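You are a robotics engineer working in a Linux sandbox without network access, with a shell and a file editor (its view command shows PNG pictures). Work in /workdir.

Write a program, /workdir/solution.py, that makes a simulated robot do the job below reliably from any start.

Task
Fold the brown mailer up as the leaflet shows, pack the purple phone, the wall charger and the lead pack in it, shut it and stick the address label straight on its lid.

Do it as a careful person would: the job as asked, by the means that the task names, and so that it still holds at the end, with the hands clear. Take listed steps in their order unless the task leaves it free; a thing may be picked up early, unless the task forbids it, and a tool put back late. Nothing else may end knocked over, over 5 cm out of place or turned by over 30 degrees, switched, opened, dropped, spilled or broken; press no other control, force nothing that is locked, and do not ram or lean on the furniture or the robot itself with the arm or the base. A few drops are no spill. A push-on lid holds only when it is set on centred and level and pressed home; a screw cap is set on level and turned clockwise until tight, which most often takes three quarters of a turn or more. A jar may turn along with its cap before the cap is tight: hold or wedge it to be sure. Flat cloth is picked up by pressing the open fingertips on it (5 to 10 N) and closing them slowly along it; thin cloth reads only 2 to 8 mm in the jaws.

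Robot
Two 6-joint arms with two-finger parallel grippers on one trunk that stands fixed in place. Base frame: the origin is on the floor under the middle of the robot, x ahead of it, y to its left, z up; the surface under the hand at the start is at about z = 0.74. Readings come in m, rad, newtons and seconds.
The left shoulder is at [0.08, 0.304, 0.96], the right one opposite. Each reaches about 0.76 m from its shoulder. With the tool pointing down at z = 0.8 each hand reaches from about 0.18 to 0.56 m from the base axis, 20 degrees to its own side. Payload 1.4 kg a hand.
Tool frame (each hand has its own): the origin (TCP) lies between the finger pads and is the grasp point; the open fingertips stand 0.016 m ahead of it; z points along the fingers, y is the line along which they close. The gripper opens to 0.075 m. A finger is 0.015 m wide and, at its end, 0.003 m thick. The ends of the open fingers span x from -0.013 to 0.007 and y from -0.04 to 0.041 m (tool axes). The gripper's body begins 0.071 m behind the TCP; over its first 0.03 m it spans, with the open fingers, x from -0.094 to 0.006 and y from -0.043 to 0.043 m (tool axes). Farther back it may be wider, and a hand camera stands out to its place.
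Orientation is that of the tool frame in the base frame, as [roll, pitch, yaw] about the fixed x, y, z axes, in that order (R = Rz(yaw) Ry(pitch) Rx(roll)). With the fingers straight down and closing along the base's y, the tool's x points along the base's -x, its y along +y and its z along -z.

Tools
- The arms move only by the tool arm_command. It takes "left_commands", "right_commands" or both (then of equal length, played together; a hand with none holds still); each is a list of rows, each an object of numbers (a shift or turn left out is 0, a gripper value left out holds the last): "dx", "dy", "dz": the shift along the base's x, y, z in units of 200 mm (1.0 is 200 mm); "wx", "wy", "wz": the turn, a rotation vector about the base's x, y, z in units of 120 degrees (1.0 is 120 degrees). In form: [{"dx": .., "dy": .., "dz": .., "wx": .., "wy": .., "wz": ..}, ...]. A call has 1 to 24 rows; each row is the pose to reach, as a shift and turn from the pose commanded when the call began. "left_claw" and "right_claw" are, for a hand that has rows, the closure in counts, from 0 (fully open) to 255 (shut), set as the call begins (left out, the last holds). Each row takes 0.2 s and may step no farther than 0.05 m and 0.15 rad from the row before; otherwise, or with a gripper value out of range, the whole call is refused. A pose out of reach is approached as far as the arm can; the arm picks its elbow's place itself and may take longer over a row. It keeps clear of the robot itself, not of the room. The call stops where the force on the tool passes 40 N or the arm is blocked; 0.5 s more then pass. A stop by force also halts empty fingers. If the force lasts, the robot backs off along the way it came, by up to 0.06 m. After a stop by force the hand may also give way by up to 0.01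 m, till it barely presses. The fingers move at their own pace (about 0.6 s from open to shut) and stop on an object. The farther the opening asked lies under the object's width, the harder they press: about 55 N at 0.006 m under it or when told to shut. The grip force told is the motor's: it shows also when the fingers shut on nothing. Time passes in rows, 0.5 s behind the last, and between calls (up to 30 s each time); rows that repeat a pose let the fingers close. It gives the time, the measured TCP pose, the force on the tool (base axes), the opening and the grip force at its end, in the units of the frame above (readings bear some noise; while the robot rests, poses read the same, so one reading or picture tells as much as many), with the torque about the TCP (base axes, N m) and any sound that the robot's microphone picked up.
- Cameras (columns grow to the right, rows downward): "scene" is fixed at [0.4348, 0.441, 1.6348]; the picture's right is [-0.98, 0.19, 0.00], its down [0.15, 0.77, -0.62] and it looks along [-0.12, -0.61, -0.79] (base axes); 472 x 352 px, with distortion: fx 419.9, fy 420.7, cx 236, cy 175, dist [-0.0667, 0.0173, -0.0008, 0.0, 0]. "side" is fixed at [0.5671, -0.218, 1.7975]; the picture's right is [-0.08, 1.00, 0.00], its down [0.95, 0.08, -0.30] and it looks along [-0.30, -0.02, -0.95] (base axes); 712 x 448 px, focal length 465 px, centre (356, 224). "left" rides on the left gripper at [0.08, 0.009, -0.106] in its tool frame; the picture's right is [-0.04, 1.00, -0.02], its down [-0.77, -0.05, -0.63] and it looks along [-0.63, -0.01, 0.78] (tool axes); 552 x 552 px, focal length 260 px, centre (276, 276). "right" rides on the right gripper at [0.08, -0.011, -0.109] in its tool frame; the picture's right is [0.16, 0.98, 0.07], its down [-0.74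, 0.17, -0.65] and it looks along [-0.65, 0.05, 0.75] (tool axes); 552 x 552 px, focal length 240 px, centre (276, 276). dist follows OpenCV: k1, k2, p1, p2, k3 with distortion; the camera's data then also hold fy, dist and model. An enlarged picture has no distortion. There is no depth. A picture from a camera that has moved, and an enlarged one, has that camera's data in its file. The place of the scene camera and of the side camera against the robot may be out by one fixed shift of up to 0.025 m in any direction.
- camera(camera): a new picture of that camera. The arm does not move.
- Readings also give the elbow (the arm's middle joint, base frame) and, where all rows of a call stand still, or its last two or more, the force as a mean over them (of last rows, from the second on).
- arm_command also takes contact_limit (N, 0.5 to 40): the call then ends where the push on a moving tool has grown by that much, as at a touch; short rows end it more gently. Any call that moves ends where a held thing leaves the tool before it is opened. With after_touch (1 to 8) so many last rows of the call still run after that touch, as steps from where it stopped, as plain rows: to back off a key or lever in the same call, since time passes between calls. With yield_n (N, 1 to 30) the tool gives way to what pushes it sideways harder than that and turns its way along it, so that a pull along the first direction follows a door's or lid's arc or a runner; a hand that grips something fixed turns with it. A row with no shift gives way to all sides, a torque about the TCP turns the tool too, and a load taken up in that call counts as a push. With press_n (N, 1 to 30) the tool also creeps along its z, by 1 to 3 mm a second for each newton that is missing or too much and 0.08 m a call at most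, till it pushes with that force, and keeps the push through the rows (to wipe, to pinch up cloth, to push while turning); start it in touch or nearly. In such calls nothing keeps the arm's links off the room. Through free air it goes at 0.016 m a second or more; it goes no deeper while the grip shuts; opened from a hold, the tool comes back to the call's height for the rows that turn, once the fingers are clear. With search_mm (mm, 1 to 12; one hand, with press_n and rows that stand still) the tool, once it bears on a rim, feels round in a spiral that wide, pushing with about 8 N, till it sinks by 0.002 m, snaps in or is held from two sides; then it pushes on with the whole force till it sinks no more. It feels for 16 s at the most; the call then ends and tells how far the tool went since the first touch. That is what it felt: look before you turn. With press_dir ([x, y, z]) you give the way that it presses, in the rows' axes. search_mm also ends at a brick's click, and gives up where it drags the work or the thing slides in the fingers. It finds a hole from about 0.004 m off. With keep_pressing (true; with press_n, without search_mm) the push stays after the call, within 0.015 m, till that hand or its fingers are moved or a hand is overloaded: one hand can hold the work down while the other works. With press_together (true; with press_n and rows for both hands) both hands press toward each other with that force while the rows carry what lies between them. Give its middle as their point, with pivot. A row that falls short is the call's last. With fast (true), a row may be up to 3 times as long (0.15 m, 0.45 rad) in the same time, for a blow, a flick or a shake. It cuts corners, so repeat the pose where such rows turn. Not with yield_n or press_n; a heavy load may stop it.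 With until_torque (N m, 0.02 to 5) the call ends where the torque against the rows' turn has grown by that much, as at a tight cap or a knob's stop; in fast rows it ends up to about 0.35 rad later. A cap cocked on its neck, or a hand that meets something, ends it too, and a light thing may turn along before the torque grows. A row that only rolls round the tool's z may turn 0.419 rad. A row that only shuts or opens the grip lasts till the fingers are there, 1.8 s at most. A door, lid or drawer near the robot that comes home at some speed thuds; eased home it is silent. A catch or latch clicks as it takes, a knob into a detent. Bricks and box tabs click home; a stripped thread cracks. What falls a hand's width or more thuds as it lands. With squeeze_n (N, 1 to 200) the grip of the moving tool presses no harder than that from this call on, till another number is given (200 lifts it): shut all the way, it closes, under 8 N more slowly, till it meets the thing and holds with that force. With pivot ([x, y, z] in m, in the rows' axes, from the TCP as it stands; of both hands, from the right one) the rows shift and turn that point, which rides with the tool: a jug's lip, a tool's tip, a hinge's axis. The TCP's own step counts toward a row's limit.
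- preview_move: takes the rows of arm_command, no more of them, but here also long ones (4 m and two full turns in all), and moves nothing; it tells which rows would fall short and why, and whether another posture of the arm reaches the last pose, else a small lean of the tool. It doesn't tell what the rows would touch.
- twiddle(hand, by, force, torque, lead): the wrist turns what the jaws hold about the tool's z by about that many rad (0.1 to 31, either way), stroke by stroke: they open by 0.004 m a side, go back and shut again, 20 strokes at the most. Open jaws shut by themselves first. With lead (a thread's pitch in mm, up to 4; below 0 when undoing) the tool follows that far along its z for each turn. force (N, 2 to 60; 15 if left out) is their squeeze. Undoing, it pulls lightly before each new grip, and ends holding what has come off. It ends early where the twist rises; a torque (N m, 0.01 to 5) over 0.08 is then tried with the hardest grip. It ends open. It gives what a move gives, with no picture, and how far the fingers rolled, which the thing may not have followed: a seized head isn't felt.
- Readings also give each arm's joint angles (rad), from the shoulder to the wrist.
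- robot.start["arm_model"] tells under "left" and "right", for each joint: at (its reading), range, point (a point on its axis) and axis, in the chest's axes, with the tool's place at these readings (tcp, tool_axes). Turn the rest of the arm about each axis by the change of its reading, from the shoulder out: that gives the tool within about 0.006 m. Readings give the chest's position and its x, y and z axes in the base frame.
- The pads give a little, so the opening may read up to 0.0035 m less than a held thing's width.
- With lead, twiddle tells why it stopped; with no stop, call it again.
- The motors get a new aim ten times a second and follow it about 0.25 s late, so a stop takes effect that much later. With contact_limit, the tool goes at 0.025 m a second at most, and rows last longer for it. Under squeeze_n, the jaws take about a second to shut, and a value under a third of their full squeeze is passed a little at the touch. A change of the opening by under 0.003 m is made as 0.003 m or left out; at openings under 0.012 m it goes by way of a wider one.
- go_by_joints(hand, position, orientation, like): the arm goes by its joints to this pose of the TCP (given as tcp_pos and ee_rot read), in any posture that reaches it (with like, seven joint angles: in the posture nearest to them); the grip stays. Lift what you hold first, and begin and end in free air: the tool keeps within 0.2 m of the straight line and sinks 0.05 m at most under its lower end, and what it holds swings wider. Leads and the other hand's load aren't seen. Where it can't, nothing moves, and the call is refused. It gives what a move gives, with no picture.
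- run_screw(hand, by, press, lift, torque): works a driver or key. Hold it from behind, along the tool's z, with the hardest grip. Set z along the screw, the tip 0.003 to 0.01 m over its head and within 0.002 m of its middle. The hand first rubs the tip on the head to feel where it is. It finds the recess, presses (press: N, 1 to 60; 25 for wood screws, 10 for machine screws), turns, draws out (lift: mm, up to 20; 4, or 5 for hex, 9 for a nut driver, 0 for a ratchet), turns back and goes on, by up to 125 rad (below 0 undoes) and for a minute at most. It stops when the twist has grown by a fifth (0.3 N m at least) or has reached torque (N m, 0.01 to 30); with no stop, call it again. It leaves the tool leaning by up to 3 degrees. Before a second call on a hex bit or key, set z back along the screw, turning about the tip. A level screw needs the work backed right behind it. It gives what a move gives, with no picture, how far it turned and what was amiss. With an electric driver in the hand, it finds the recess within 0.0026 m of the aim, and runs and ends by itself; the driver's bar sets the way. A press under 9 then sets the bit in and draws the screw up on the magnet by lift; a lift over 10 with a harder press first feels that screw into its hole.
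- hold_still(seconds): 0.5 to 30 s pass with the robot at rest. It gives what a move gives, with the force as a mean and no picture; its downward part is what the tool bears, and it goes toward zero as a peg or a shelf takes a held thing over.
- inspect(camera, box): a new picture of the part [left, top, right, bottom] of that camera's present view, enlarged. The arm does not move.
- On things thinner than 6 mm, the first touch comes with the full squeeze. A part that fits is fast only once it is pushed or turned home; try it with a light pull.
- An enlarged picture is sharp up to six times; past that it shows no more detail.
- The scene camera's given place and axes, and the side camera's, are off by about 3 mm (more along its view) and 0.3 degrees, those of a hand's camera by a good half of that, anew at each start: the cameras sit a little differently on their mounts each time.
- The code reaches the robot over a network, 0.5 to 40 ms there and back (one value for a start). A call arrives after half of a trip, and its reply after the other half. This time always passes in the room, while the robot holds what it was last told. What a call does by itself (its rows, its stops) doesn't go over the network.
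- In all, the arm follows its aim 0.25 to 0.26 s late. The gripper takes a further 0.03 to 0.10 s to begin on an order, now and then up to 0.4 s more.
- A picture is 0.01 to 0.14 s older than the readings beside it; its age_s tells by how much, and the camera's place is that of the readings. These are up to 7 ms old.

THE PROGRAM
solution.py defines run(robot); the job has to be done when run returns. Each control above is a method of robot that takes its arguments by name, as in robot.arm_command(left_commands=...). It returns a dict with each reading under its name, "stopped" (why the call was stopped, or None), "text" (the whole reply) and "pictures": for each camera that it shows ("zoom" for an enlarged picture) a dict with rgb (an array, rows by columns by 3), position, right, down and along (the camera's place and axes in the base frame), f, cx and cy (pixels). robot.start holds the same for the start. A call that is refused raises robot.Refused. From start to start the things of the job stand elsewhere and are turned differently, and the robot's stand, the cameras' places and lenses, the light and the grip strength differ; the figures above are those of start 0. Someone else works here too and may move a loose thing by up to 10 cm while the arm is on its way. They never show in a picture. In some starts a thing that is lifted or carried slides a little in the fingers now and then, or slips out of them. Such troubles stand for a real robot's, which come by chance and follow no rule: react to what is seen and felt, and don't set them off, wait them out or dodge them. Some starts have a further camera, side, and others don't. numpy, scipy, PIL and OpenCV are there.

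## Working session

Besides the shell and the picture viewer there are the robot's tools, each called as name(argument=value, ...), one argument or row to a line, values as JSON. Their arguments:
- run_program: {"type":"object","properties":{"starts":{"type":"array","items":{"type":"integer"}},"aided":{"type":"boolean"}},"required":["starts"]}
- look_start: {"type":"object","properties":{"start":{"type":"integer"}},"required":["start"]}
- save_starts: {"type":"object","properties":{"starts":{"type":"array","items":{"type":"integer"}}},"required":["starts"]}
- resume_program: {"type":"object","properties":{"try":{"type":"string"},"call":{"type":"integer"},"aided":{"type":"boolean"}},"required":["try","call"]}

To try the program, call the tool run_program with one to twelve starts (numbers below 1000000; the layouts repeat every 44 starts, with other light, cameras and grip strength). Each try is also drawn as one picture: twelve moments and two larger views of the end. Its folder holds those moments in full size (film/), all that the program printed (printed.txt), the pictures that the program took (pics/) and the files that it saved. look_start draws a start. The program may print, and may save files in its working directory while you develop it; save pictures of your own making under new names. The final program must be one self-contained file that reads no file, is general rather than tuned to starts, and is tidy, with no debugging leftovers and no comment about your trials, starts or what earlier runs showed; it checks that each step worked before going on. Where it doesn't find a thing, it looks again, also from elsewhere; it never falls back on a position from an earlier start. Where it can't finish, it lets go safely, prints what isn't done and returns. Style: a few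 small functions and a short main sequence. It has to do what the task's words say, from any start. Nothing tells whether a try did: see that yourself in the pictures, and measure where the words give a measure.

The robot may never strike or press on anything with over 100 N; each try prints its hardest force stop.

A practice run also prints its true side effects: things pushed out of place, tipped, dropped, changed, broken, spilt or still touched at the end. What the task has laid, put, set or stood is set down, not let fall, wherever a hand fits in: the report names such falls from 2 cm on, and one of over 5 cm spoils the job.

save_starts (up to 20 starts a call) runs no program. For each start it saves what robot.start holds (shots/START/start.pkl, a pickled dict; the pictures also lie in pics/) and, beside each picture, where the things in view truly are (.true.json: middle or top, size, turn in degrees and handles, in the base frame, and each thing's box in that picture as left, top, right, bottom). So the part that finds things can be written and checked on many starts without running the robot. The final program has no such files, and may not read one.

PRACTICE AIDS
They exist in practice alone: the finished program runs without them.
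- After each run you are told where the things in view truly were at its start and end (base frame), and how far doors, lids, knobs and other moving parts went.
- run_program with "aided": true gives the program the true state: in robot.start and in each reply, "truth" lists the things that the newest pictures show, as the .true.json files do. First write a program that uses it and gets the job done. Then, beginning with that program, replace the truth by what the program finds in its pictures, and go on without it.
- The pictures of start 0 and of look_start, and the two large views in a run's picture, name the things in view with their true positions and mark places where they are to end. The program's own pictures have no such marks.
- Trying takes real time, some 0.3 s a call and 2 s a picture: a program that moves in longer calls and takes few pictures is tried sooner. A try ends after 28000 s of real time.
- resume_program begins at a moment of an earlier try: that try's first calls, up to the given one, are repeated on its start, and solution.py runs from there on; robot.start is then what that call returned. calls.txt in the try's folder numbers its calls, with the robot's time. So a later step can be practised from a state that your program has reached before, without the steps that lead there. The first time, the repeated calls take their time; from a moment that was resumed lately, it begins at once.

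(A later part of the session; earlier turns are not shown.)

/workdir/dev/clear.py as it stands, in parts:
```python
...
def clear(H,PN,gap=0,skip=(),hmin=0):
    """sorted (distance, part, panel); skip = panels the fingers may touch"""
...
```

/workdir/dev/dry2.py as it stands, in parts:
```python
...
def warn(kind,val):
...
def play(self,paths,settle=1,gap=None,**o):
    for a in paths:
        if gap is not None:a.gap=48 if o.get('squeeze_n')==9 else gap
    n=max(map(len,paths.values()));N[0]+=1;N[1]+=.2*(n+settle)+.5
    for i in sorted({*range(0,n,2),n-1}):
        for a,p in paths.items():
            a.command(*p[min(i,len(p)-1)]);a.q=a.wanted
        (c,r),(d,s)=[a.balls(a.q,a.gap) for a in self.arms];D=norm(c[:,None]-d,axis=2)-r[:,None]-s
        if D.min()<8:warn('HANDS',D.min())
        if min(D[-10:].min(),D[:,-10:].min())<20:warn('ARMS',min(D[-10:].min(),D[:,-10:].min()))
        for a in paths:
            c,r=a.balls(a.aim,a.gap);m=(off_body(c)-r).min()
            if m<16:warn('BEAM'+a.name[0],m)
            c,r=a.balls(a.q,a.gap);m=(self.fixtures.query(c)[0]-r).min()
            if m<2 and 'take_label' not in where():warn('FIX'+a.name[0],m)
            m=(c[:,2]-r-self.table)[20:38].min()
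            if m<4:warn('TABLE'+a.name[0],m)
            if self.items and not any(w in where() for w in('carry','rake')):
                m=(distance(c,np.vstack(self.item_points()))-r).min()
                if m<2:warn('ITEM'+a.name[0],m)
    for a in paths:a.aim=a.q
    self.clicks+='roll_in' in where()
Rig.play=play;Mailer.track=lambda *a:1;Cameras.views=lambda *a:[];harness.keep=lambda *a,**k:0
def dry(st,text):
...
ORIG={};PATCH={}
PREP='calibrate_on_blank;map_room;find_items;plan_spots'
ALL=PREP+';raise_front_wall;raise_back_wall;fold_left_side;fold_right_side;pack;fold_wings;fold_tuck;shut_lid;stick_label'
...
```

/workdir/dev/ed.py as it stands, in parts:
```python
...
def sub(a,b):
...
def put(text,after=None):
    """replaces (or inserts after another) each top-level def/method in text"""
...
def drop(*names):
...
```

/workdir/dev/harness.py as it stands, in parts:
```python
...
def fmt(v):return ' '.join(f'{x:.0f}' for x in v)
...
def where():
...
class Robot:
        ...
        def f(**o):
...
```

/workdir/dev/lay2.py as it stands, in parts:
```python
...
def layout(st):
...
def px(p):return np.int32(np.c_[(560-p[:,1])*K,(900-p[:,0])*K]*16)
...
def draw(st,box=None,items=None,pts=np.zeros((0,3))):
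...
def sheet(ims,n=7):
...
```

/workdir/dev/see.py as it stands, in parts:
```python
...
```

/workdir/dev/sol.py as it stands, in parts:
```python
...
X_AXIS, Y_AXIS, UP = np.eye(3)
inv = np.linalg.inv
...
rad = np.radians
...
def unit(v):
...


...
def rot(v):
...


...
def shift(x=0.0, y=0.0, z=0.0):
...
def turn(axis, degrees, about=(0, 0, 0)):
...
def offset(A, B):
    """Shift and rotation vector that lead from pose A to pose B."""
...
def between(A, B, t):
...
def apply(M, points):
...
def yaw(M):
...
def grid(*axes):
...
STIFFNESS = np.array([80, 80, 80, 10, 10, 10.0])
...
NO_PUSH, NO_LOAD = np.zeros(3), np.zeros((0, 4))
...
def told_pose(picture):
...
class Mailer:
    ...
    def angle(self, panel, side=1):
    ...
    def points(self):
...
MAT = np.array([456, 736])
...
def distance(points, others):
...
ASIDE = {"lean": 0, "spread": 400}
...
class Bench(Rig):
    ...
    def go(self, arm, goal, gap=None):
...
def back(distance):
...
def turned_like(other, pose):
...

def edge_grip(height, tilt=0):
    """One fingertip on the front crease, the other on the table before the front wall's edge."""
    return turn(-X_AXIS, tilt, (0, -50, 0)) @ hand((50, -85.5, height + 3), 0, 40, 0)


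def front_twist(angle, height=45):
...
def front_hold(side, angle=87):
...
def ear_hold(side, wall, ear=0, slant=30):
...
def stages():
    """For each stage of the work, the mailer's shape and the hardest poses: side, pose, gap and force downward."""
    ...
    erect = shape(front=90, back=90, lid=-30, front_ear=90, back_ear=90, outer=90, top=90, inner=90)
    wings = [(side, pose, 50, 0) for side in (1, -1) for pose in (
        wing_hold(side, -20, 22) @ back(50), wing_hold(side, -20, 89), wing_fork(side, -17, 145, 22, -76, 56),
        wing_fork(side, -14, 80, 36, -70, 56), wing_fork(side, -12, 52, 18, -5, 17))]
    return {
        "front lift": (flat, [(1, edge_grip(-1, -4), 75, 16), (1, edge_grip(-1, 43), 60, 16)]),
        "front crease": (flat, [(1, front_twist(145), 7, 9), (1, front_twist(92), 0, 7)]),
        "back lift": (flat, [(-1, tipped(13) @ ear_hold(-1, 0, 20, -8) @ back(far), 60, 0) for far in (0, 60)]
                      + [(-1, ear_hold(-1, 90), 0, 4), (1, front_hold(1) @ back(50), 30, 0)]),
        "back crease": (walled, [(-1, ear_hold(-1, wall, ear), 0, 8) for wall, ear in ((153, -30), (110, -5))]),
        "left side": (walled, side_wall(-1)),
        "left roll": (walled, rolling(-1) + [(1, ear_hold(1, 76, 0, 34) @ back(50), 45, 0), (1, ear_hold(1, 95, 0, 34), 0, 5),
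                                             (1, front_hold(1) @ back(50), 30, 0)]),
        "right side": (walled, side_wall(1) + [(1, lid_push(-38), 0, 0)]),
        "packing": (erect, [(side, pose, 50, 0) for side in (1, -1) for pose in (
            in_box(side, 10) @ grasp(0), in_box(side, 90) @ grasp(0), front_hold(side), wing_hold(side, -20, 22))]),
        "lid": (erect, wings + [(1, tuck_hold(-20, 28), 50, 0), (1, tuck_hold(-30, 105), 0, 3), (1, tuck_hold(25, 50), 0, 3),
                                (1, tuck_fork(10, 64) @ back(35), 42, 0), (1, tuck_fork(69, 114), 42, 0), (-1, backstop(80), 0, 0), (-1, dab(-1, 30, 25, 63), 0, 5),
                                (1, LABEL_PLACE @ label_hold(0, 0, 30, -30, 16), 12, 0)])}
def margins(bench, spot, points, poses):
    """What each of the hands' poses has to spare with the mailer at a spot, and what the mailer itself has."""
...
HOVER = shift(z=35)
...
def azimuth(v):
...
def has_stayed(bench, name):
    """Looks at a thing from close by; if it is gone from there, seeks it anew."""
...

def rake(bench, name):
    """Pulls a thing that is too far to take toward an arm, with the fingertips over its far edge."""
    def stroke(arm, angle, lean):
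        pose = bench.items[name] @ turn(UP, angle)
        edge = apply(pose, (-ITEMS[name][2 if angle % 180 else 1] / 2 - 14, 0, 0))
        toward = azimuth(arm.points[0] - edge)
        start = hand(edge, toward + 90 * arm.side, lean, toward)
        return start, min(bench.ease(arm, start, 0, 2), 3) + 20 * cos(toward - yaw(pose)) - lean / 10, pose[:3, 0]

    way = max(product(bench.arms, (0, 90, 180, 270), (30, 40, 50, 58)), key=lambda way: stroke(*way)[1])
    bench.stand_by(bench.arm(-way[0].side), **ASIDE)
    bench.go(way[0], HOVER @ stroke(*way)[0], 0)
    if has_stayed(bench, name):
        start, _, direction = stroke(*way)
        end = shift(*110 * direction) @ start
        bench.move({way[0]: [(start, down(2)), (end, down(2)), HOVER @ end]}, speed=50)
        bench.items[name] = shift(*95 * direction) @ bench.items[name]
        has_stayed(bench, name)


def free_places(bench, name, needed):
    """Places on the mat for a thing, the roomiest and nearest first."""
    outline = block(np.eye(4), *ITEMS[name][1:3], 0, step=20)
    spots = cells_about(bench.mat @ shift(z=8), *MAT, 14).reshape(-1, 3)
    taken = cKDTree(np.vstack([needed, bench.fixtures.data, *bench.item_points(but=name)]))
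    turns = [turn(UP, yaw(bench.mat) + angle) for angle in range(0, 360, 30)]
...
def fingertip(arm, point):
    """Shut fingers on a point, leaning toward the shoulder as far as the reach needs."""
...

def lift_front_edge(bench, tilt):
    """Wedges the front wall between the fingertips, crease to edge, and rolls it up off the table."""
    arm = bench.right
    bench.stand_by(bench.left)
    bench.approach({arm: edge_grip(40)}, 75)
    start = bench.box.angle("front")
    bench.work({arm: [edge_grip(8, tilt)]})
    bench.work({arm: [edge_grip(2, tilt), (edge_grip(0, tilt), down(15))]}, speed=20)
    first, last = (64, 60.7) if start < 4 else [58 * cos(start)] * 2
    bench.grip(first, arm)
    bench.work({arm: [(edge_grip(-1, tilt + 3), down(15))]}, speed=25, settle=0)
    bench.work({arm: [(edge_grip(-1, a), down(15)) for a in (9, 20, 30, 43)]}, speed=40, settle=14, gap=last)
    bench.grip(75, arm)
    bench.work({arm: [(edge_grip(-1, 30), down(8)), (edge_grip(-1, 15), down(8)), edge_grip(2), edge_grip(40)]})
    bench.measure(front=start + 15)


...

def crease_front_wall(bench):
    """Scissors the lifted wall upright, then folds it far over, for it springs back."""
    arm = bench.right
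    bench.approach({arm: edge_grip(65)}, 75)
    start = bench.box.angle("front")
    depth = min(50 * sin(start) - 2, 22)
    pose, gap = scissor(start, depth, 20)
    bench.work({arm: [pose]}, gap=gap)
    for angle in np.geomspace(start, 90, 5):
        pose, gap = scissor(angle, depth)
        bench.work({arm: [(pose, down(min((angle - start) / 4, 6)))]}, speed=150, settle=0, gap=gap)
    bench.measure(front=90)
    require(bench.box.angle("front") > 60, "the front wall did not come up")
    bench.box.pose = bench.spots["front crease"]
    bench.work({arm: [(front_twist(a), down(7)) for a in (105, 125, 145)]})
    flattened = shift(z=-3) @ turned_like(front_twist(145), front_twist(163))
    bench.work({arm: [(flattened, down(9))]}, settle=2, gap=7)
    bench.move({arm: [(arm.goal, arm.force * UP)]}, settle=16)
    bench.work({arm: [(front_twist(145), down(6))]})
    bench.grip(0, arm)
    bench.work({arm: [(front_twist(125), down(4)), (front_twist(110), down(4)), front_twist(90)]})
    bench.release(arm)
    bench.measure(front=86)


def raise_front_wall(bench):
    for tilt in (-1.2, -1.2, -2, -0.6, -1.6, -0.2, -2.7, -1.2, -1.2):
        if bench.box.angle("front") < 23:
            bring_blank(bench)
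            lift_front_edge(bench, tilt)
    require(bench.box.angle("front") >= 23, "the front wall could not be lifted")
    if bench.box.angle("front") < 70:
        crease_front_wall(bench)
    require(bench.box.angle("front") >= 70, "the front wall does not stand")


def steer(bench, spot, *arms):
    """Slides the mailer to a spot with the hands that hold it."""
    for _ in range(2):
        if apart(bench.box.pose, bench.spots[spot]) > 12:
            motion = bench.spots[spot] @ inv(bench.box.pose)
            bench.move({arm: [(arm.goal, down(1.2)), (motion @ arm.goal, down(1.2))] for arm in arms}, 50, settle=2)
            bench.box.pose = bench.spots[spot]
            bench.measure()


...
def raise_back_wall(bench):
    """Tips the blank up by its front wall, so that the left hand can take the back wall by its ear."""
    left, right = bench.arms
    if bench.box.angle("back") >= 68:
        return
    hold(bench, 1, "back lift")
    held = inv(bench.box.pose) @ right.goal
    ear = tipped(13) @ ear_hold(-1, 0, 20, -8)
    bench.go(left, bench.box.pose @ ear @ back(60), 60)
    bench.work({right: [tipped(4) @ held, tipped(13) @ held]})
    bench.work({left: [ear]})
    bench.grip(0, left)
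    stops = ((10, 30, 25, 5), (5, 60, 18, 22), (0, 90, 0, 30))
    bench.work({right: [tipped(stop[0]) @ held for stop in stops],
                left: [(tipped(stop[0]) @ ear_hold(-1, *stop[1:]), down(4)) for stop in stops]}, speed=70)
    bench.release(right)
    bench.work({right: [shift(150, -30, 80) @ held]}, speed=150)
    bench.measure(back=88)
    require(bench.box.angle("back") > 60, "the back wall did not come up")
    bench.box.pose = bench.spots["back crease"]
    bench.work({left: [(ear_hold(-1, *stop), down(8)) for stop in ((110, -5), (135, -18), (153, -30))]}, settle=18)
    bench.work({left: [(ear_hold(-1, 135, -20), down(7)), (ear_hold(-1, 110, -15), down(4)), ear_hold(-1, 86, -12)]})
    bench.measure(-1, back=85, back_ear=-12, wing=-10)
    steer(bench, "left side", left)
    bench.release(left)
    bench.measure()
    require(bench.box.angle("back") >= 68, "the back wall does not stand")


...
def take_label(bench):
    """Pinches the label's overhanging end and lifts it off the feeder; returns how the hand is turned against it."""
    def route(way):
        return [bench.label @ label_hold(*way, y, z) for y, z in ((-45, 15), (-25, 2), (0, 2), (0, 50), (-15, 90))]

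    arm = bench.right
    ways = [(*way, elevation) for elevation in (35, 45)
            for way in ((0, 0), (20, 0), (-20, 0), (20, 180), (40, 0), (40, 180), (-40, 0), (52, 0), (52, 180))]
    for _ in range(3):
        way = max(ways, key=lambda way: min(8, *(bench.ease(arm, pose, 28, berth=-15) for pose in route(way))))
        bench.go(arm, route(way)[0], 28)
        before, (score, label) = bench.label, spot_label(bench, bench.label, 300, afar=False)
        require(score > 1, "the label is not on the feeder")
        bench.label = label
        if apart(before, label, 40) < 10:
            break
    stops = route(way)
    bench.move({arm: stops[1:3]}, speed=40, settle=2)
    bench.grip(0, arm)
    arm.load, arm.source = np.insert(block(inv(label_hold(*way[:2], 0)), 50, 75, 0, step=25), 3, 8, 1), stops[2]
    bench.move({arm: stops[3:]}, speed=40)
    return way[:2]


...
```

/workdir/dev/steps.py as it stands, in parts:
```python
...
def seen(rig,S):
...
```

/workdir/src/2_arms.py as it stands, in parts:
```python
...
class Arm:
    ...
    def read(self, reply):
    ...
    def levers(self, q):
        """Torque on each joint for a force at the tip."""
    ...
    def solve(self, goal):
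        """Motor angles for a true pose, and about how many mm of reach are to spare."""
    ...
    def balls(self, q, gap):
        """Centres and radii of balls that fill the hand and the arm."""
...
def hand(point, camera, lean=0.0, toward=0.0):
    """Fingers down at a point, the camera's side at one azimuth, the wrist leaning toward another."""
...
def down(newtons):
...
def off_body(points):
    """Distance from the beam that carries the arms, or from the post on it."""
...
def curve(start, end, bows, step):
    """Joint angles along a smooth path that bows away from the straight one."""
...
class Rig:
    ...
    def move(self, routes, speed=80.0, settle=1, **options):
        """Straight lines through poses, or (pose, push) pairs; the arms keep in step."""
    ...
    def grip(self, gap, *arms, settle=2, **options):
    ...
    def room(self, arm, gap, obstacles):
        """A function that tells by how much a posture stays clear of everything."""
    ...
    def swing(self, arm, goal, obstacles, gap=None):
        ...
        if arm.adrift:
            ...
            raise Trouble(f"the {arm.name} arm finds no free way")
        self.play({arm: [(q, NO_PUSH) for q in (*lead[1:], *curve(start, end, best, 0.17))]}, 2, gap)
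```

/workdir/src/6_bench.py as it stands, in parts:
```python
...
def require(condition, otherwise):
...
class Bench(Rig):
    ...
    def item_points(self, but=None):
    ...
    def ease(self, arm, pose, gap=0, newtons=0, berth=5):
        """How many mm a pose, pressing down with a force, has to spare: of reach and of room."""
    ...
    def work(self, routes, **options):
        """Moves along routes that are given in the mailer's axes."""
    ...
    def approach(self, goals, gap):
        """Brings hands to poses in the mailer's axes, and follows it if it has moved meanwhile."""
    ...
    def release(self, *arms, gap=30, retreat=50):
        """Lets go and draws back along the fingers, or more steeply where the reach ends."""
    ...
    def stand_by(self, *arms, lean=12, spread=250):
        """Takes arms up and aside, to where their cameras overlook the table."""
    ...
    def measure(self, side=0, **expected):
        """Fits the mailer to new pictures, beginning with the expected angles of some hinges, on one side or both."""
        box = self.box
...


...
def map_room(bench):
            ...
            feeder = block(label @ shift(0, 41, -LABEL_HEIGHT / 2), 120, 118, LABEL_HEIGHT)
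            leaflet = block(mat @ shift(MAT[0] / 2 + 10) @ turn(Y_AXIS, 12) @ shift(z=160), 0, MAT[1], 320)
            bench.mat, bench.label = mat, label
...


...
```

```bash
cd /workdir && for s in 47 53 59; do echo "## $s"; grep -E "lift_front(9|11|12) |crease_fro(7|11) |TROUBLE in raise_fr" runs/090_start$s/log.txt | sed -E 's/^#[0-9]+ [a-z_]*\///; s/\[[^]]*\] //; s/lift_front/L/; s/\|r //; s/LOOK.*//; s/^L12 (F=[0-9]*)?.*/>\1;/; s/^(L11 (F=[0-9]*)?).*/\1/; s/TROUBLE.*/FAIL\n/' | tr '\n' ' '; echo; done
```

```text
## 47
L9 g66/13 f-2 1 -18 p51 -92 2 L11 F=7 >; L9 g59/6 f-3 1 -18 p51 -93 3 L11 F=51 >F=24; L9 F=24 g55/5 f-3 1 -18 p52 -91 3 L11 F=68 >F=35; crease_fro7 F=31 g51/0 f0 0 1 p50 -97 18 crease_fro11  
## 53
L9 g65/6 f-1 0 -14 p53 -89 -1 L11 F=8 >; L9 g59/10 f-1 0 -14 p54 -90 -1 L11 F=51 >F=24; L9 g55/10 f-3 1 -17 p53 -88 -1 L11 F=66 >F=34; crease_fro7 F=31 g54/0 f0 0 1 p49 -96 14 crease_fro11  FAIL  crease_fro7 g60/0 f0 0 0 p49 -97 11 crease_fro11  FAIL  crease_fro7 g56/0 f0 0 0 p51 -96 13 crease_fro11  
## 59
L9 g65/3 f-2 0 -15 p54 -82 -0 L11  >; L9 g65/6 f0 0 -14 p53 -81 -0 L11 F=4 >; L9 g64/3 f-2 0 -17 p54 -80 -0 L11 F=49 >F=23; crease_fro7 g61/0 f0 0 0 p50 -94 10 crease_fro11  FAIL  L9 F=22 g56/6 f0 0 -12 p54 -81 0 L11 F=67 >F=35; crease_fro7 g51/0 f0 0 0 p51 -93 16 crease_fro11  FAIL  crease_fro7 g61/0 f0 0 0 p49 -91 11 crease_fro11  
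```

```bash
cd /workdir && for s in 53 47; do grep -E "crease_fro(3 LOOK|7|10) ?" runs/090_start$s/log.txt | sed -E 's/^#[0-9]+ [a-z_]*\/crease_fro//; s/\|r //' | cut -c1-70; echo; done
```

```text
3 LOOK28 [383 1 -95] : e-0 0 -1  q0.87 ~li-4
7 F=31 g54/0 f0 0 1 p49 -96 14
10 g34/1 f0 0 0 p47 -93 15
10 [387 2 -95] F=37 g24/3 f1 0 -2 p46 -95 22
10 [387 3 -95] F=49 g16/6 f2 0 -4 p47 -90 32
10 [406 -4 -92] F=33 g9/0 f-3 0 -8 p47 -104 37
10 [419 -8 -89] F=23 g0/44 f1 0 -1 p48 -112 26
3 LOOK37 [420 -8 -89] : e-1 -0 -0 lt+5 q0.89 ~li-6
7 g60/0 f0 0 0 p49 -97 11
10 g40/0 f-1 0 -1 p48 -93 11
10 [427 -6 -90] F=32 g28/2 f1 0 -2 p49 -97 18
10 [425 -9 -89] F=41 g18/4 f0 -1 -5 p48 -95 27
10 [441 -10 -87] F=35 g10/0 f-1 0 -6 p48 -103 37
10 [456 -9 -85] F=31 g0/44 f1 0 -1 p52 -112 28
3 LOOK46 [468 -1 -80] : e-1 -1 -0 lt+5 ri-5 q0.83 ~li-6
7 g56/0 f0 0 0 p51 -96 13
10 [468 0 -80] g36/1 f-1 0 -1 p51 -92 13
10 [472 3 -79] F=35 g25/1 f0 0 -2 p52 -96 21
10 [474 4 -80] F=43 g17/5 f0 0 -5 p54 -94 28
10 [477 4 -79] F=56 g10/9 f-1 0 -7 p54 -86 40
10 F=87 g2/11 f-1 0 -8 p54 -61 50

3 LOOK23 [375 -1 -97] : e0 -1 -0  q0.73 ~
7 F=31 g51/0 f0 0 1 p50 -97 18
10 [380 -1 -97] g31/1 f-1 0 -2 p47 -95 20
10 [385 2 -97] F=39 g23/3 f0 0 -4 p48 -96 27
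10 [385 3 -96] F=52 g14/6 f1 0 -5 p47 -90 37
10 [385 -2 -96] F=66 g8/7 f-1 0 -7 p47 -81 44
10 F=69 g8/8 f-1 2 -8 p48 -77 45
```

```bash
cd /workdir && ./py <<'E'
from ed import *
drop('scissor')
put('''
def edge_push(angle, gap, short=0):
    """Open fingers, with the outer one's pad against the edge of the slanting front wall."""
    return hand((50, gap / 2 - short - 56 - 62 * cos(angle), max(62 * sin(angle) - 22, 6)), 0, 40, 0)
''',after='edge_grip')
put('''
def crease_front_wall(bench):
    """Pushes the lifted wall upright while the left hand pins the base, then folds it far over, for it springs back."""
    left, arm = bench.arms
    bench.approach({arm: edge_grip(65), left: dab(-1, -55, 0, 50)}, 70)
    start = bench.box.angle("front")
    bench.grip(1, left)
    bench.work({left: [dab(-1, -55, 0, 10), (dab(-1, -55, 0, 3), down(9))]}, speed=50)
    bench.work({arm: [shift(z=40) @ edge_push(start, 70, 12), edge_push(start, 70, 12)]})
    bench.work({arm: [(edge_push(angle, 70), 2 * Y_AXIS) for angle in np.linspace(start, 85, 6)]}, speed=30)
    for gap in (50, 30, 14, 0):
        bench.work({arm: [shift(z=4) @ edge_push(88, gap)]}, settle=0, gap=gap)
    bench.work({left: [dab(-1, -55, 0, 10), dab(-1, -75, 0, 70)]})
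    bench.stand_by(left)
    bench.measure(front=90)
    require(bench.box.angle("front") > 60, "the front wall did not come up")
    bench.box.pose = bench.spots["front crease"]
    bench.work({arm: [(front_twist(a), down(7)) for a in (105, 125, 145)]})
    flattened = shift(z=-3) @ turned_like(front_twist(145), front_twist(163))
    bench.work({arm: [(flattened, down(9))]}, settle=2, gap=7)
    bench.move({arm: [(arm.goal, arm.force * UP)]}, settle=16)
    bench.work({arm: [(front_twist(145), down(6))]})
    bench.grip(0, arm)
    bench.work({arm: [(front_twist(125), down(4)), (front_twist(110), down(4)), front_twist(90)]})
    bench.release(arm)
    bench.measure(front=86)
''')
sub('''        if bench.box.angle("front") < 23:
            bring_blank''','''        if bench.box.angle("front") < 28:
            bring_blank''')
sub('''>= 23, "the front wall could not''','''> 20, "the front wall could not''')
E
./last 53 316 406 | grep -v " go \|ITEM" | cut -c1-140
```

```text
#319 crease_fro22 LOOK48 [389 7 -99] : e-1 0 -1 rt+4 ri-5 q0.86 ~lt5 li-6
== #315 raise_front_wall t390 [389 7 -99] 
#325 hold7 LOOK49 [389 7 -99] : e-1 0 -1 rt+4 ri-5 q0.79 ~lt5 li-6
#326 hold8 |r g40/0 f0 0 0 p58 -61 44
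#327 hold9 |r g1/58 f-2 0 -2 p57 -59 45
#328 hold12 [393 -1 -95] |r g1/58 f-1 0 -1 p57 -59 45
#329 hold13 [392 -1 -95] |r g1/58 f1 0 -10 p59 -62 42
#333 hold14 LOOK50 [392 -1 -95] : e-1 0 -0 rt+5 ri-5 q0.69 ~li-6
#336 raise_back9 [393 -9 -96 t12] |r g1/58 f0 -1 1 p66 -54 39
#337 raise_back10 [392 -8 -95 t12] |l g60/0 f-1 1 0 p-108 102 26
#338 raise_back11 [392 -9 -95 t11] F=89 lbe=21 |l g1/58 f0 0 0 p-110 102 21
#339 raise_back13 [382 -2 -96] lbe=3 |r g1/58 f-4 2 -6 p58 -56 44|l g1/58 f2 0 -8 p-117 59 36
#340 raise_back15 |r g1/58 f-1 0 -2 p57 -56 44
#341 raise_back15 F=86 |r g31/0 f0 0 0 p58 -57 43
#342 raise_back15 [383 -2 -96] |r g31/0 f0 0 1 p95 -56 75
#343 raise_back16 [383 -2 -97] B=88 |r g31/0 f1 -1 1 p208 -75 120
#347 raise_back17 LOOK51 [383 -2 -97] : e-1 -1 -0 lt+4 ri-6 li-4 q0.76 ~rt6
#349 raise_back20 [367 -17 -86] B=148 lbe=-26 |l g1/58 f0 5 -11 p-116 35 28
#350 raise_back21 [406 -9 -78] B=88 lbe=-18 |l g1/58 f0 -1 0 p-115 68 38
#354 raise_back22 LOOK52 [405 -10 -78] : e0 0 -1 li-4 q0.81 ~rbe-6 rt5
#355 steer5 [402 -7 -78] lbe=-25 |l g1/58 f0 -1 -2 p-115 70 37
#359 steer7 LOOK53 [401 -7 -78] : e0 -1 -0 q0.83 ~rbe-5
#360 steer5 [401 -5 -79] lbe=-30 |l g1/58 f-1 0 -1 p-114 73 37
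#364 steer7 LOOK54 [401 -5 -79] : e-0 -0 -0 q0.80 ~rbe-5
#365 raise_back24 [385 4 -91 t2] lbe=-18 |l g1/58 f-1 0 0 p-117 67 38
#366 raise_back24 [385 4 -92] B=82 lbe=-13 |l g30/0 f0 0 0 p-119 61 39
#367 raise_back24 |l g30/0 f0 -1 1 p-126 74 83
#371 raise_back25 LOOK55 [385 4 -92] : e-1 -0 -0 li-4 q0.80 ~rbe-5
== #367 raise_back_wall t443 [385 4 -92] 
#376 hold7 LOOK56 [385 4 -92] : e-1 0 -0 q0.79 ~rbe-5
#377 hold8 rbe=-5 |r g39/0 f1 0 1 p58 -60 45
#378 hold9 |r g1/58 f-1 0 -1 p58 -59 44
#379 hold12 [393 -1 -85] |r g1/58 f-1 0 -1 p57 -59 45
#380 hold13 [392 -1 -85] |r g1/58 f1 0 -10 p59 -61 42
#384 hold14 LOOK57 [392 -1 -85] : e-0 -0 -0 li-6 q0.73 ~
 ! stopped in row 23 (left hand): the held thing left the tool
#388 fold_ear7 [380 14 -81] B=25 |l g0/44 f0 1 -1 p-32 50 22
#389 fold_ear8 [380 13 -81] |l g0/44 f1 1 -1 p-101 38 84
#393 fold_ear9 LOOK58 [380 13 -81] : e-1 -0 -1 li-6 q0.75 ~rbe-1
#397 fold_ear7 |l g0/44 f0 1 -2 p-50 36 22
#398 fold_ear8 |l g0/45 f1 1 -1 p-118 21 85
#402 fold_ear9 LOOK59 [380 13 -81] : e-0 -1 -1 li-6 q0.75 ~rbe-1
#405 fold_ear7 [380 12 -81] |l g0/44 f1 2 -3 p-50 35 21
#406 fold_ear8 |l g0/44 f2 1 -1 p-119 21 85
```

```bash
cd /workdir && ./last 53 384 389 | cut -c1-200; sed -n 384,389p runs/090_start53/calls.txt; ./last 47 284 292 | cut -c1-150|head -4;  ls runs/090_start53/film | tr '\n' ' '; ./py dev/see.py 090_start53 57,58 03 300
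```

```text
#384 hold14 LOOK57 [392 -1 -85] : e-0 -0 -0 li-6 q0.73 ~
 ! stopped in row 23 (left hand): the held thing left the tool
#386 fold_ear6 go [379 15 -81] lbe=-2 lw=10 |l g0/45 f0 0 0 p-145 117 42
#388 fold_ear7 [380 14 -81] B=25 |l g0/44 f0 1 -1 p-32 50 22
#389 fold_ear8 [380 13 -81] |l g0/44 f1 1 -1 p-101 38 84
384 454.1 s inspect
385 462.4 s arm_command
386 464.1 s arm_command
387 469.4 s arm_command
388 472.0 s arm_command
389 474.9 s arm_command
#284 hold12 [385 -20 -84 t2] |r g2/51 f-1 0 -2 p57 -62 44
#285 hold13 [381 -22 -85] |r g2/51 f1 0 -10 p59 -64 40
#289 hold14 LOOK32 [381 -22 -85] : e-1 -0 -0 q0.73 ~
#290 fold_ear6 go [380 -22 -85] |l g0/38 f0 0 -1 p-167 95 44
00_0s.png 01_28s.png 02_54s.png 03_85s.png 04_113s.png 05_141s.png 06_193s.png 07_247s.png 08_310s.png 09_385s.png 10_488s.png 11_576s.png 
```

View /tmp/m.png

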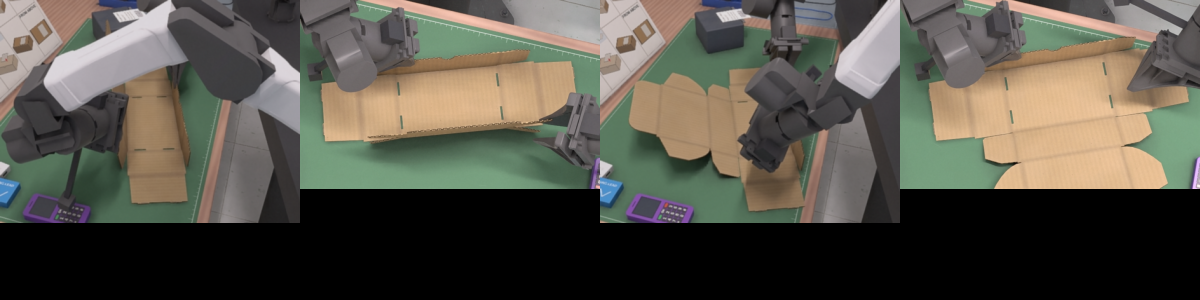

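```bash
cd /workdir && ./py <<'E'
from ed import *
sub('''        self.play({arm: [(q, NO_PUSH) for q in (*lead[1:], *curve(start, end, best, 0.17))]}, 2, gap)
''','''        cramped = len(lead) > 1 and gap is not None and abs(gap - arm.gap) > 2
        self.play({arm: [(q, NO_PUSH) for q in (*lead[1:], *curve(start, end, best, 0.17))]}, 2, None if cramped else gap)
        if cramped:
            self.grip(gap, arm, settle=1)
''')
sub('''            bench.move({arm: [(arm.goal, down(1.2)), (motion @ arm.goal, down(1.2))] for arm in arms}, 50, settle=2)
''','''            bench.move({arm: [shift(z=3) @ arm.goal, shift(z=3) @ motion @ arm.goal, (motion @ arm.goal, down(1.2))]
                        for arm in arms}, 50, settle=2)
''')
E
./last 59 380 392 | cut -c1-150; ./do JOBS; ./py dev/dry2.py ALL 5 9 0 30
```

```text
#382 steer7 LOOK54 [358 45 -108] : e1 2 1 lbe+4 rt+4 lt-9 li+10 q0.69 ~
#383 hold_back_4 [357 45 -108] |r g1/59 f1 0 2 p53 -52 45
#384 hold_back_4 F=88 ro=0 |r g30/0 f-2 0 -2 p55 -50 45
#385 hold_back_4 |r g30/0 f2 -1 1 p88 -47 79
NEAR 386 fold_left/hold_back_6 -3
#390 hold_back_6 LOOK55 [357 45 -108] : e1 2 1 lfe-6 rt+4 lt-8 ri-5 li+9 q0.77 ~
NEAR 391 fold_left/hold_back_7 3
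#391 hold_back_7 |r g50/0 f1 0 1 p110 71 36
#392 hold_back_8 [356 45 -109] |r g1/59 f0 0 0 p107 75 36
9 LLsLLLrLL  
5 LLsLLLLL ITEMl steer5 -1; ITEMl raise_back24 -1 
30 Ls ITEMl raise_back21 -5 !the left hand is 21 mm short of its goal @steer5
0 RLRrsRrrRR FIXr rake15 -16; FIXr rake11 -11 
```

```bash
cd /workdir && cat > dev/dbg.py <<'E'
import dry2,sys
from dry2 import *
def sh(b):return ' '.join(f"{n[:2]}{harness.fmt([*P[:2,3],yaw(P)])}" for n,P in b.items.items())
for n in('rake','carry'):
    def mk(n,f=getattr(sol,n)):
        def g(b,name,*a):
            P=b.items[name];r=f(b,name,*a);Q=b.items[name];print(' ',n,name,a and(a[0].name,a[1]),harness.fmt([*P[:2,3],yaw(P)]),'>',harness.fmt([*Q[:2,3],yaw(Q)]),dict((k,round(v)) for k,v in seen.items()));seen.clear();return r
        return g
    ORIG[n]=mk(n)
ims=[]
for st in sys.argv[2:]:
    st=int(st);b=dry(st,sys.argv[1].replace('ALL',ALL).replace(PREP,'quick'));print({k:harness.fmt([*P[:2,3],yaw(P),min(margins(b,P,*stages()[k]))]) for k,P in b.spots.items()});ims+=[draw(st),draw(st,b.box,b.items,b.needed)]
sheet(ims,4)
E
./py dev/dbg.py ALL 0 30
```

```text
  carry phone ('right', 0) 326 41 -27 > 354 -384 -155 {}
  carry charger ('left', 30) 565 -19 119 > 370 0 90 {}
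  carry charger ('right', -20) 370 0 90 > 332 -488 -95 {}
  rake lead pack () 619 -162 68 > 583 -250 68 {'FIXr rake1284': -14}
  carry phone ('right', 0) 354 -384 -155 > 386 0 -90 {}
  rake lead pack () 583 -250 68 > 548 -338 68 {'FIXr rake1284': -16}
  rake lead pack () 548 -338 68 > 460 -303 68 {'FIXr rake1280': -11, 'FIXr rake1284': -14}
  carry lead pack ('right', 10) 460 -303 68 > 386 0 -90 {}
  carry charger ('right', 0) 332 -488 -95 > 386 0 -90 {}
0 RLRrsRrrRR  
{'front lift': '380 0 -90 24', 'front crease': '380 0 -95 16', 'back lift': '380 0 -95 16', 'back crease': '380 0 -85 19', 'left side': '380 0 -85 18', 'left roll': '380 0 -90 15', 'right side': '380 0 -90 23', 'packing': '380 0 -90 39', 'lid': '380 0 -90 18'}
  carry phone ('left', 10) 491 331 11 > 509 378 132 {}
30 Ls ITEMl raise_back21 -5 !the left hand is 21 mm short of its goal @steer5
{'front lift': '330 120 -70 15', 'front crease': '330 100 -90 18', 'back lift': '330 100 -90 18', 'back crease': '420 120 -60 16', 'left side': '380 120 -95 15', 'left roll': '370 120 -115 15', 'right side': '390 20 -100 -12', 'packing': '360 40 -95 19', 'lid': '370 40 -90 15'}
```

View /tmp/m.png

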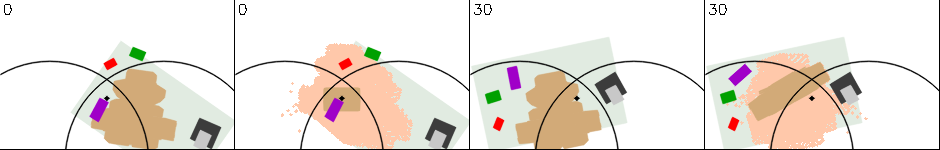

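```bash
cd /workdir && ./py - <<'E'
from lay2 import *
np.set_printoptions(precision=0,suppress=True,linewidth=200)
print([n for n in layout(0)['T'] if 'mailer ' not in n]);o=[]
for st in range(44):
    l=layout(st)
    for n,t in l['T'].items():
        if 'leaf' in n or 'stand' in n or 'sheet' in n:o.append([*apply(inv(l['mat']),np.array(t['centre'])*1e3),t['yaw']-yaw(l['mat']),*np.array(t['size'])*1e3])
    o2=inv(l['mat'])@l['label']
o=np.array(o);print(len(o),o.min(0),o.max(0))
E
```

```text
['brown mailer', 'purple phone', 'wall charger', 'lead pack', 'address label', 'label feeder']Traceback (most recent call last):
  File "<stdin>", line 9, in <module>
    return umr_minimum(a, axis, None, out, keepdims, initial, where)
ValueError: zero-size array to reduction operation minimum which has no identity
```

```bash
cd /workdir && ./py - <<'E'
from lay2 import *
ims=[]
for st in range(0,44,2):
    l=layout(st);s=util.start(st);p=s['pictures'].get('side',s['pictures']['scene']);P=told_pose(p)
    F=l['mat']@shift(MAT[0]/2+10)@turn(Y_AXIS,12)
    c=apply(F,grid([0],np.arange(420,-420,-4),np.arange(380,-20,-4))[0].transpose(1,0,2))
    q=apply(inv(P),c);px=np.float32((p['cx'],p['cy'])+p['f']*q[...,:2]/q[...,2:])
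    im=cv2.remap(p['rgb'],px[...,0],px[...,1],cv2.INTER_LINEAR)[:,:,::-1].copy();cv2.rectangle(im,(13,15),(197,95),(0,0,255),1);cv2.putText(im,str(st),(2,12),0,.4,(0,255,255));ims.append(im)
ims+=[ims[0]*0]*2
cv2.imwrite('/tmp/m.png',np.vstack([np.hstack(ims[i:i+6]) for i in range(0,24,6)]))
E
```

```text
(no output)
```

View /tmp/m.png

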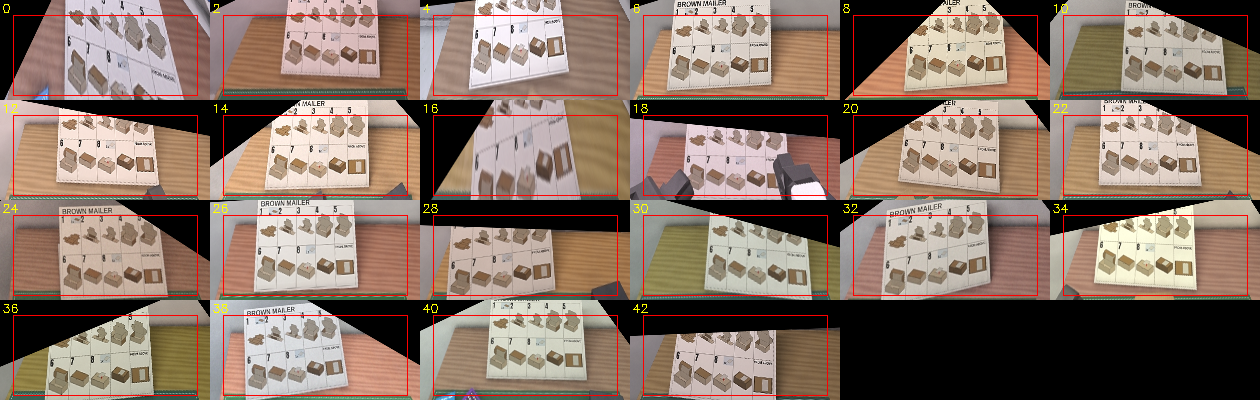

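```bash
cd /workdir && ./py <<'E'
from ed import *
sub("0, MAT[1], 320)","0, 580, 340)");sub("@ shift(z=160)","@ shift(z=170)")
put('''
def rake(bench, name):
    """Pulls a thing that is too far to take toward an arm, with the fingertips over its far edge."""
    def stroke(arm, angle, lean, length):
        pose = bench.items[name] @ turn(UP, angle)
        edge = apply(pose, (-ITEMS[name][2 if angle % 180 else 1] / 2 - 14, 0, 0))
        toward = azimuth(arm.points[0] - edge)
        return [hand(edge + far * pose[:3, 0], toward + 90 * arm.side, lean, toward) for far in (0, length)]

    def merit(way):
        arm, _, lean, _ = way
        start, end = stroke(*way)
        gain = norm(start[:3, 3] - arm.points[0]) - norm(end[:3, 3] - arm.points[0])
        return 8 * min(2, *(bench.ease(arm, pose, 0, 2) for pose in (start, end))) + gain - lean / 3

    way = max(product(bench.arms, (0, 90, 180, 270), (30, 40, 50, 58), (60, 110)), key=merit)
    arm = way[0]
    bench.stand_by(bench.arm(-arm.side), **ASIDE)
    bench.go(arm, HOVER @ stroke(*way)[0], 0)
    if has_stayed(bench, name):
        start, end = stroke(*way)
        bench.move({arm: [(start, down(2)), (end, down(2)), HOVER @ between(start, end, 0.9)]}, speed=50)
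        bench.items[name] = shift(*0.85 * offset(start, end)[:3]) @ bench.items[name]
        has_stayed(bench, name)
''')
sub('''        "left side": (walled''','''        "handing over": (walled, [(-1, ear_hold(-1, 86, -12) @ back(far), 30, 0) for far in (0, 45)]
                         + [(1, front_hold(1) @ back(55), 40, 0)]),
        "left side": (walled''')
sub('steer(bench, "left side", left)','steer(bench, "handing over", left)')
E
./build; ./py dev/dbg.py ALL 0 30 | sed 's/[{}'"'"']//g'
```

```text
  carry phone (right, 0) 326 41 -27 > 354 -384 -155 
  carry charger (left, 30) 565 -19 119 > 370 0 90 
  carry charger (right, -20) 370 0 90 > 332 -488 -95 
  rake lead pack () 619 -162 68 > 600 -209 68 
  rake lead pack () 600 -209 68 > 581 -257 68 FIXr rake1291: 1
  carry phone (right, 0) 354 -384 -155 > 386 0 -90 
  rake lead pack () 581 -257 68 > 494 -222 68 FIXr rake1288: -16, FIXr rake1291: -14
  carry lead pack (right, 0) 494 -222 68 > 386 0 -90 
  carry charger (right, 0) 332 -488 -95 > 386 0 -90 
0 RLRrrsRrRR  
front lift: 380 0 -90 36, front crease: 380 0 -95 17, back lift: 380 0 -95 38, back crease: 380 0 -85 19, handing over: 380 0 -85 55, left side: 380 0 -85 18, left roll: 380 0 -90 15, right side: 380 0 -90 23, packing: 380 0 -90 39, lid: 380 0 -90 18
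  carry phone (left, 10) 491 331 11 > 509 378 132 
30 Ls FIXr hold12 -14; ITEMl raise_back21 -5; ITEMl steer5 -3 !the left hand is 55 mm short of its goal @hold7
front lift: 330 120 -70 15, front crease: 330 100 -90 18, back lift: 330 100 -90 18, back crease: 420 120 -60 16, handing over: 430 80 -55 17, left side: 380 120 -95 15, left roll: 370 120 -115 15, right side: 390 20 -100 -12, packing: 360 40 -95 19, lid: 370 40 -90 15
```

```bash
cd /workdir && ./py <<'E'
from ed import *
sub('''(1, front_hold(1) @ back(50), 30, 0)]),
        "right side"''','''(1, front_hold(1) @ back(50), 30, 0), (-1, front_hold(-1) @ back(55), 40, 0)]),
        "right side"''')
put('''
def rake(bench, name):
    """Pulls a thing that is too far to take toward an arm, with the fingertips on top of it."""
    def stroke(arm, veer):
        top = bench.items[name][:3, 3] + 10 * UP
        way = rot(rad(veer) * UP) @ unit((arm.points[0] - top) * (1, 1, 0))
        return [shift(*far * way) @ fingertip(arm, top) for far in (8, 100)]

    def merit(way):
        return min(10, *(bench.ease(way[0], pose, 0, 4, things=others) for pose in stroke(*way))) - abs(way[1]) / 10

    others = cKDTree(np.vstack([bench.fixtures.data, bench.raised_card(), *bench.item_points(but=name)]))
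    arm, veer = max(product(bench.arms, (0, 20, -20, 40, -40)), key=merit)
    bench.stand_by(bench.arm(-arm.side), **ASIDE)
    bench.go(arm, HOVER @ stroke(arm, veer)[0], 0)
    if has_stayed(bench, name):
        start, end = stroke(arm, veer)
        bench.move({arm: [shift(z=6) @ start, (start, down(4)), (end, down(4)), end, HOVER @ end]}, speed=40)
        bench.items[name] = shift(*offset(start, end)[:3]) @ bench.items[name]
        has_stayed(bench, name)
''')
put('''
    def ease(self, arm, pose, gap=0, newtons=0, things=None):
        """How many mm a pose, pressing down with a force, has to spare: of reach and of room."""
        q, spare = arm.solve(pose)
        if spare < -30:
            return spare
        centres, radii = arm.balls(q, gap)
        aimed = arm.balls(np.clip(q + arm.levers(q) @ down(newtons) / STIFFNESS, arm.low, arm.high), gap)[0]
        return min(spare, (np.minimum((things or self.fixtures).query(centres)[0] - 5, off_body(aimed) - 18) - radii).min())
''')
put('''
    def raised_card(self):
        points = self.box.points()
        return points[points[:, 2] > self.table + 10]
''',after='item_points')
sub("bench.ease(arm, pose, 28, berth=-15)","bench.ease(arm, pose, 28, things=card)")
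sub('''    arm = bench.right
    ways = [(*way''','''    arm, card = bench.right, cKDTree(bench.raised_card())
    ways = [(*way''')
s=open('/workdir/dev/dry2.py').read()
s=s.replace("    for a in paths:a.aim=a.q\n","""            if self.box and any(w in where() for w in('carry','rake','take_label')) and len(self.raised_card()):
                m=(distance(c,self.raised_card())-r).min()
                if m<3:warn('BOX'+a.name[0],m)
    for a in paths:a.aim=a.q
""");open('/workdir/dev/dry2.py','w').write(s)
E
./do JOBS; ./py dev/dbg.py ALL 0 | sed 's/[{}'"'"']//g' | head -9; (./py dev/dry2.py ALL > /tmp/dry.txt 2>&1 &)
```

```text
  carry phone (right, 0) 326 41 -27 > 354 -384 -155 
  carry charger (left, 30) 565 -19 119 > 370 0 90 
  carry charger (right, -20) 370 0 90 > 332 -488 -95 
  rake lead pack () 619 -162 68 > 530 -184 68 
  carry lead pack (right, -10) 530 -184 68 > 248 -412 -155 
  carry phone (right, 0) 354 -384 -155 > 386 0 -90 
  carry lead pack (right, 0) 248 -412 -155 > 386 0 -90 
  carry charger (right, 0) 332 -488 -95 > 386 0 -90 
0 RLRrRsRRR  
```

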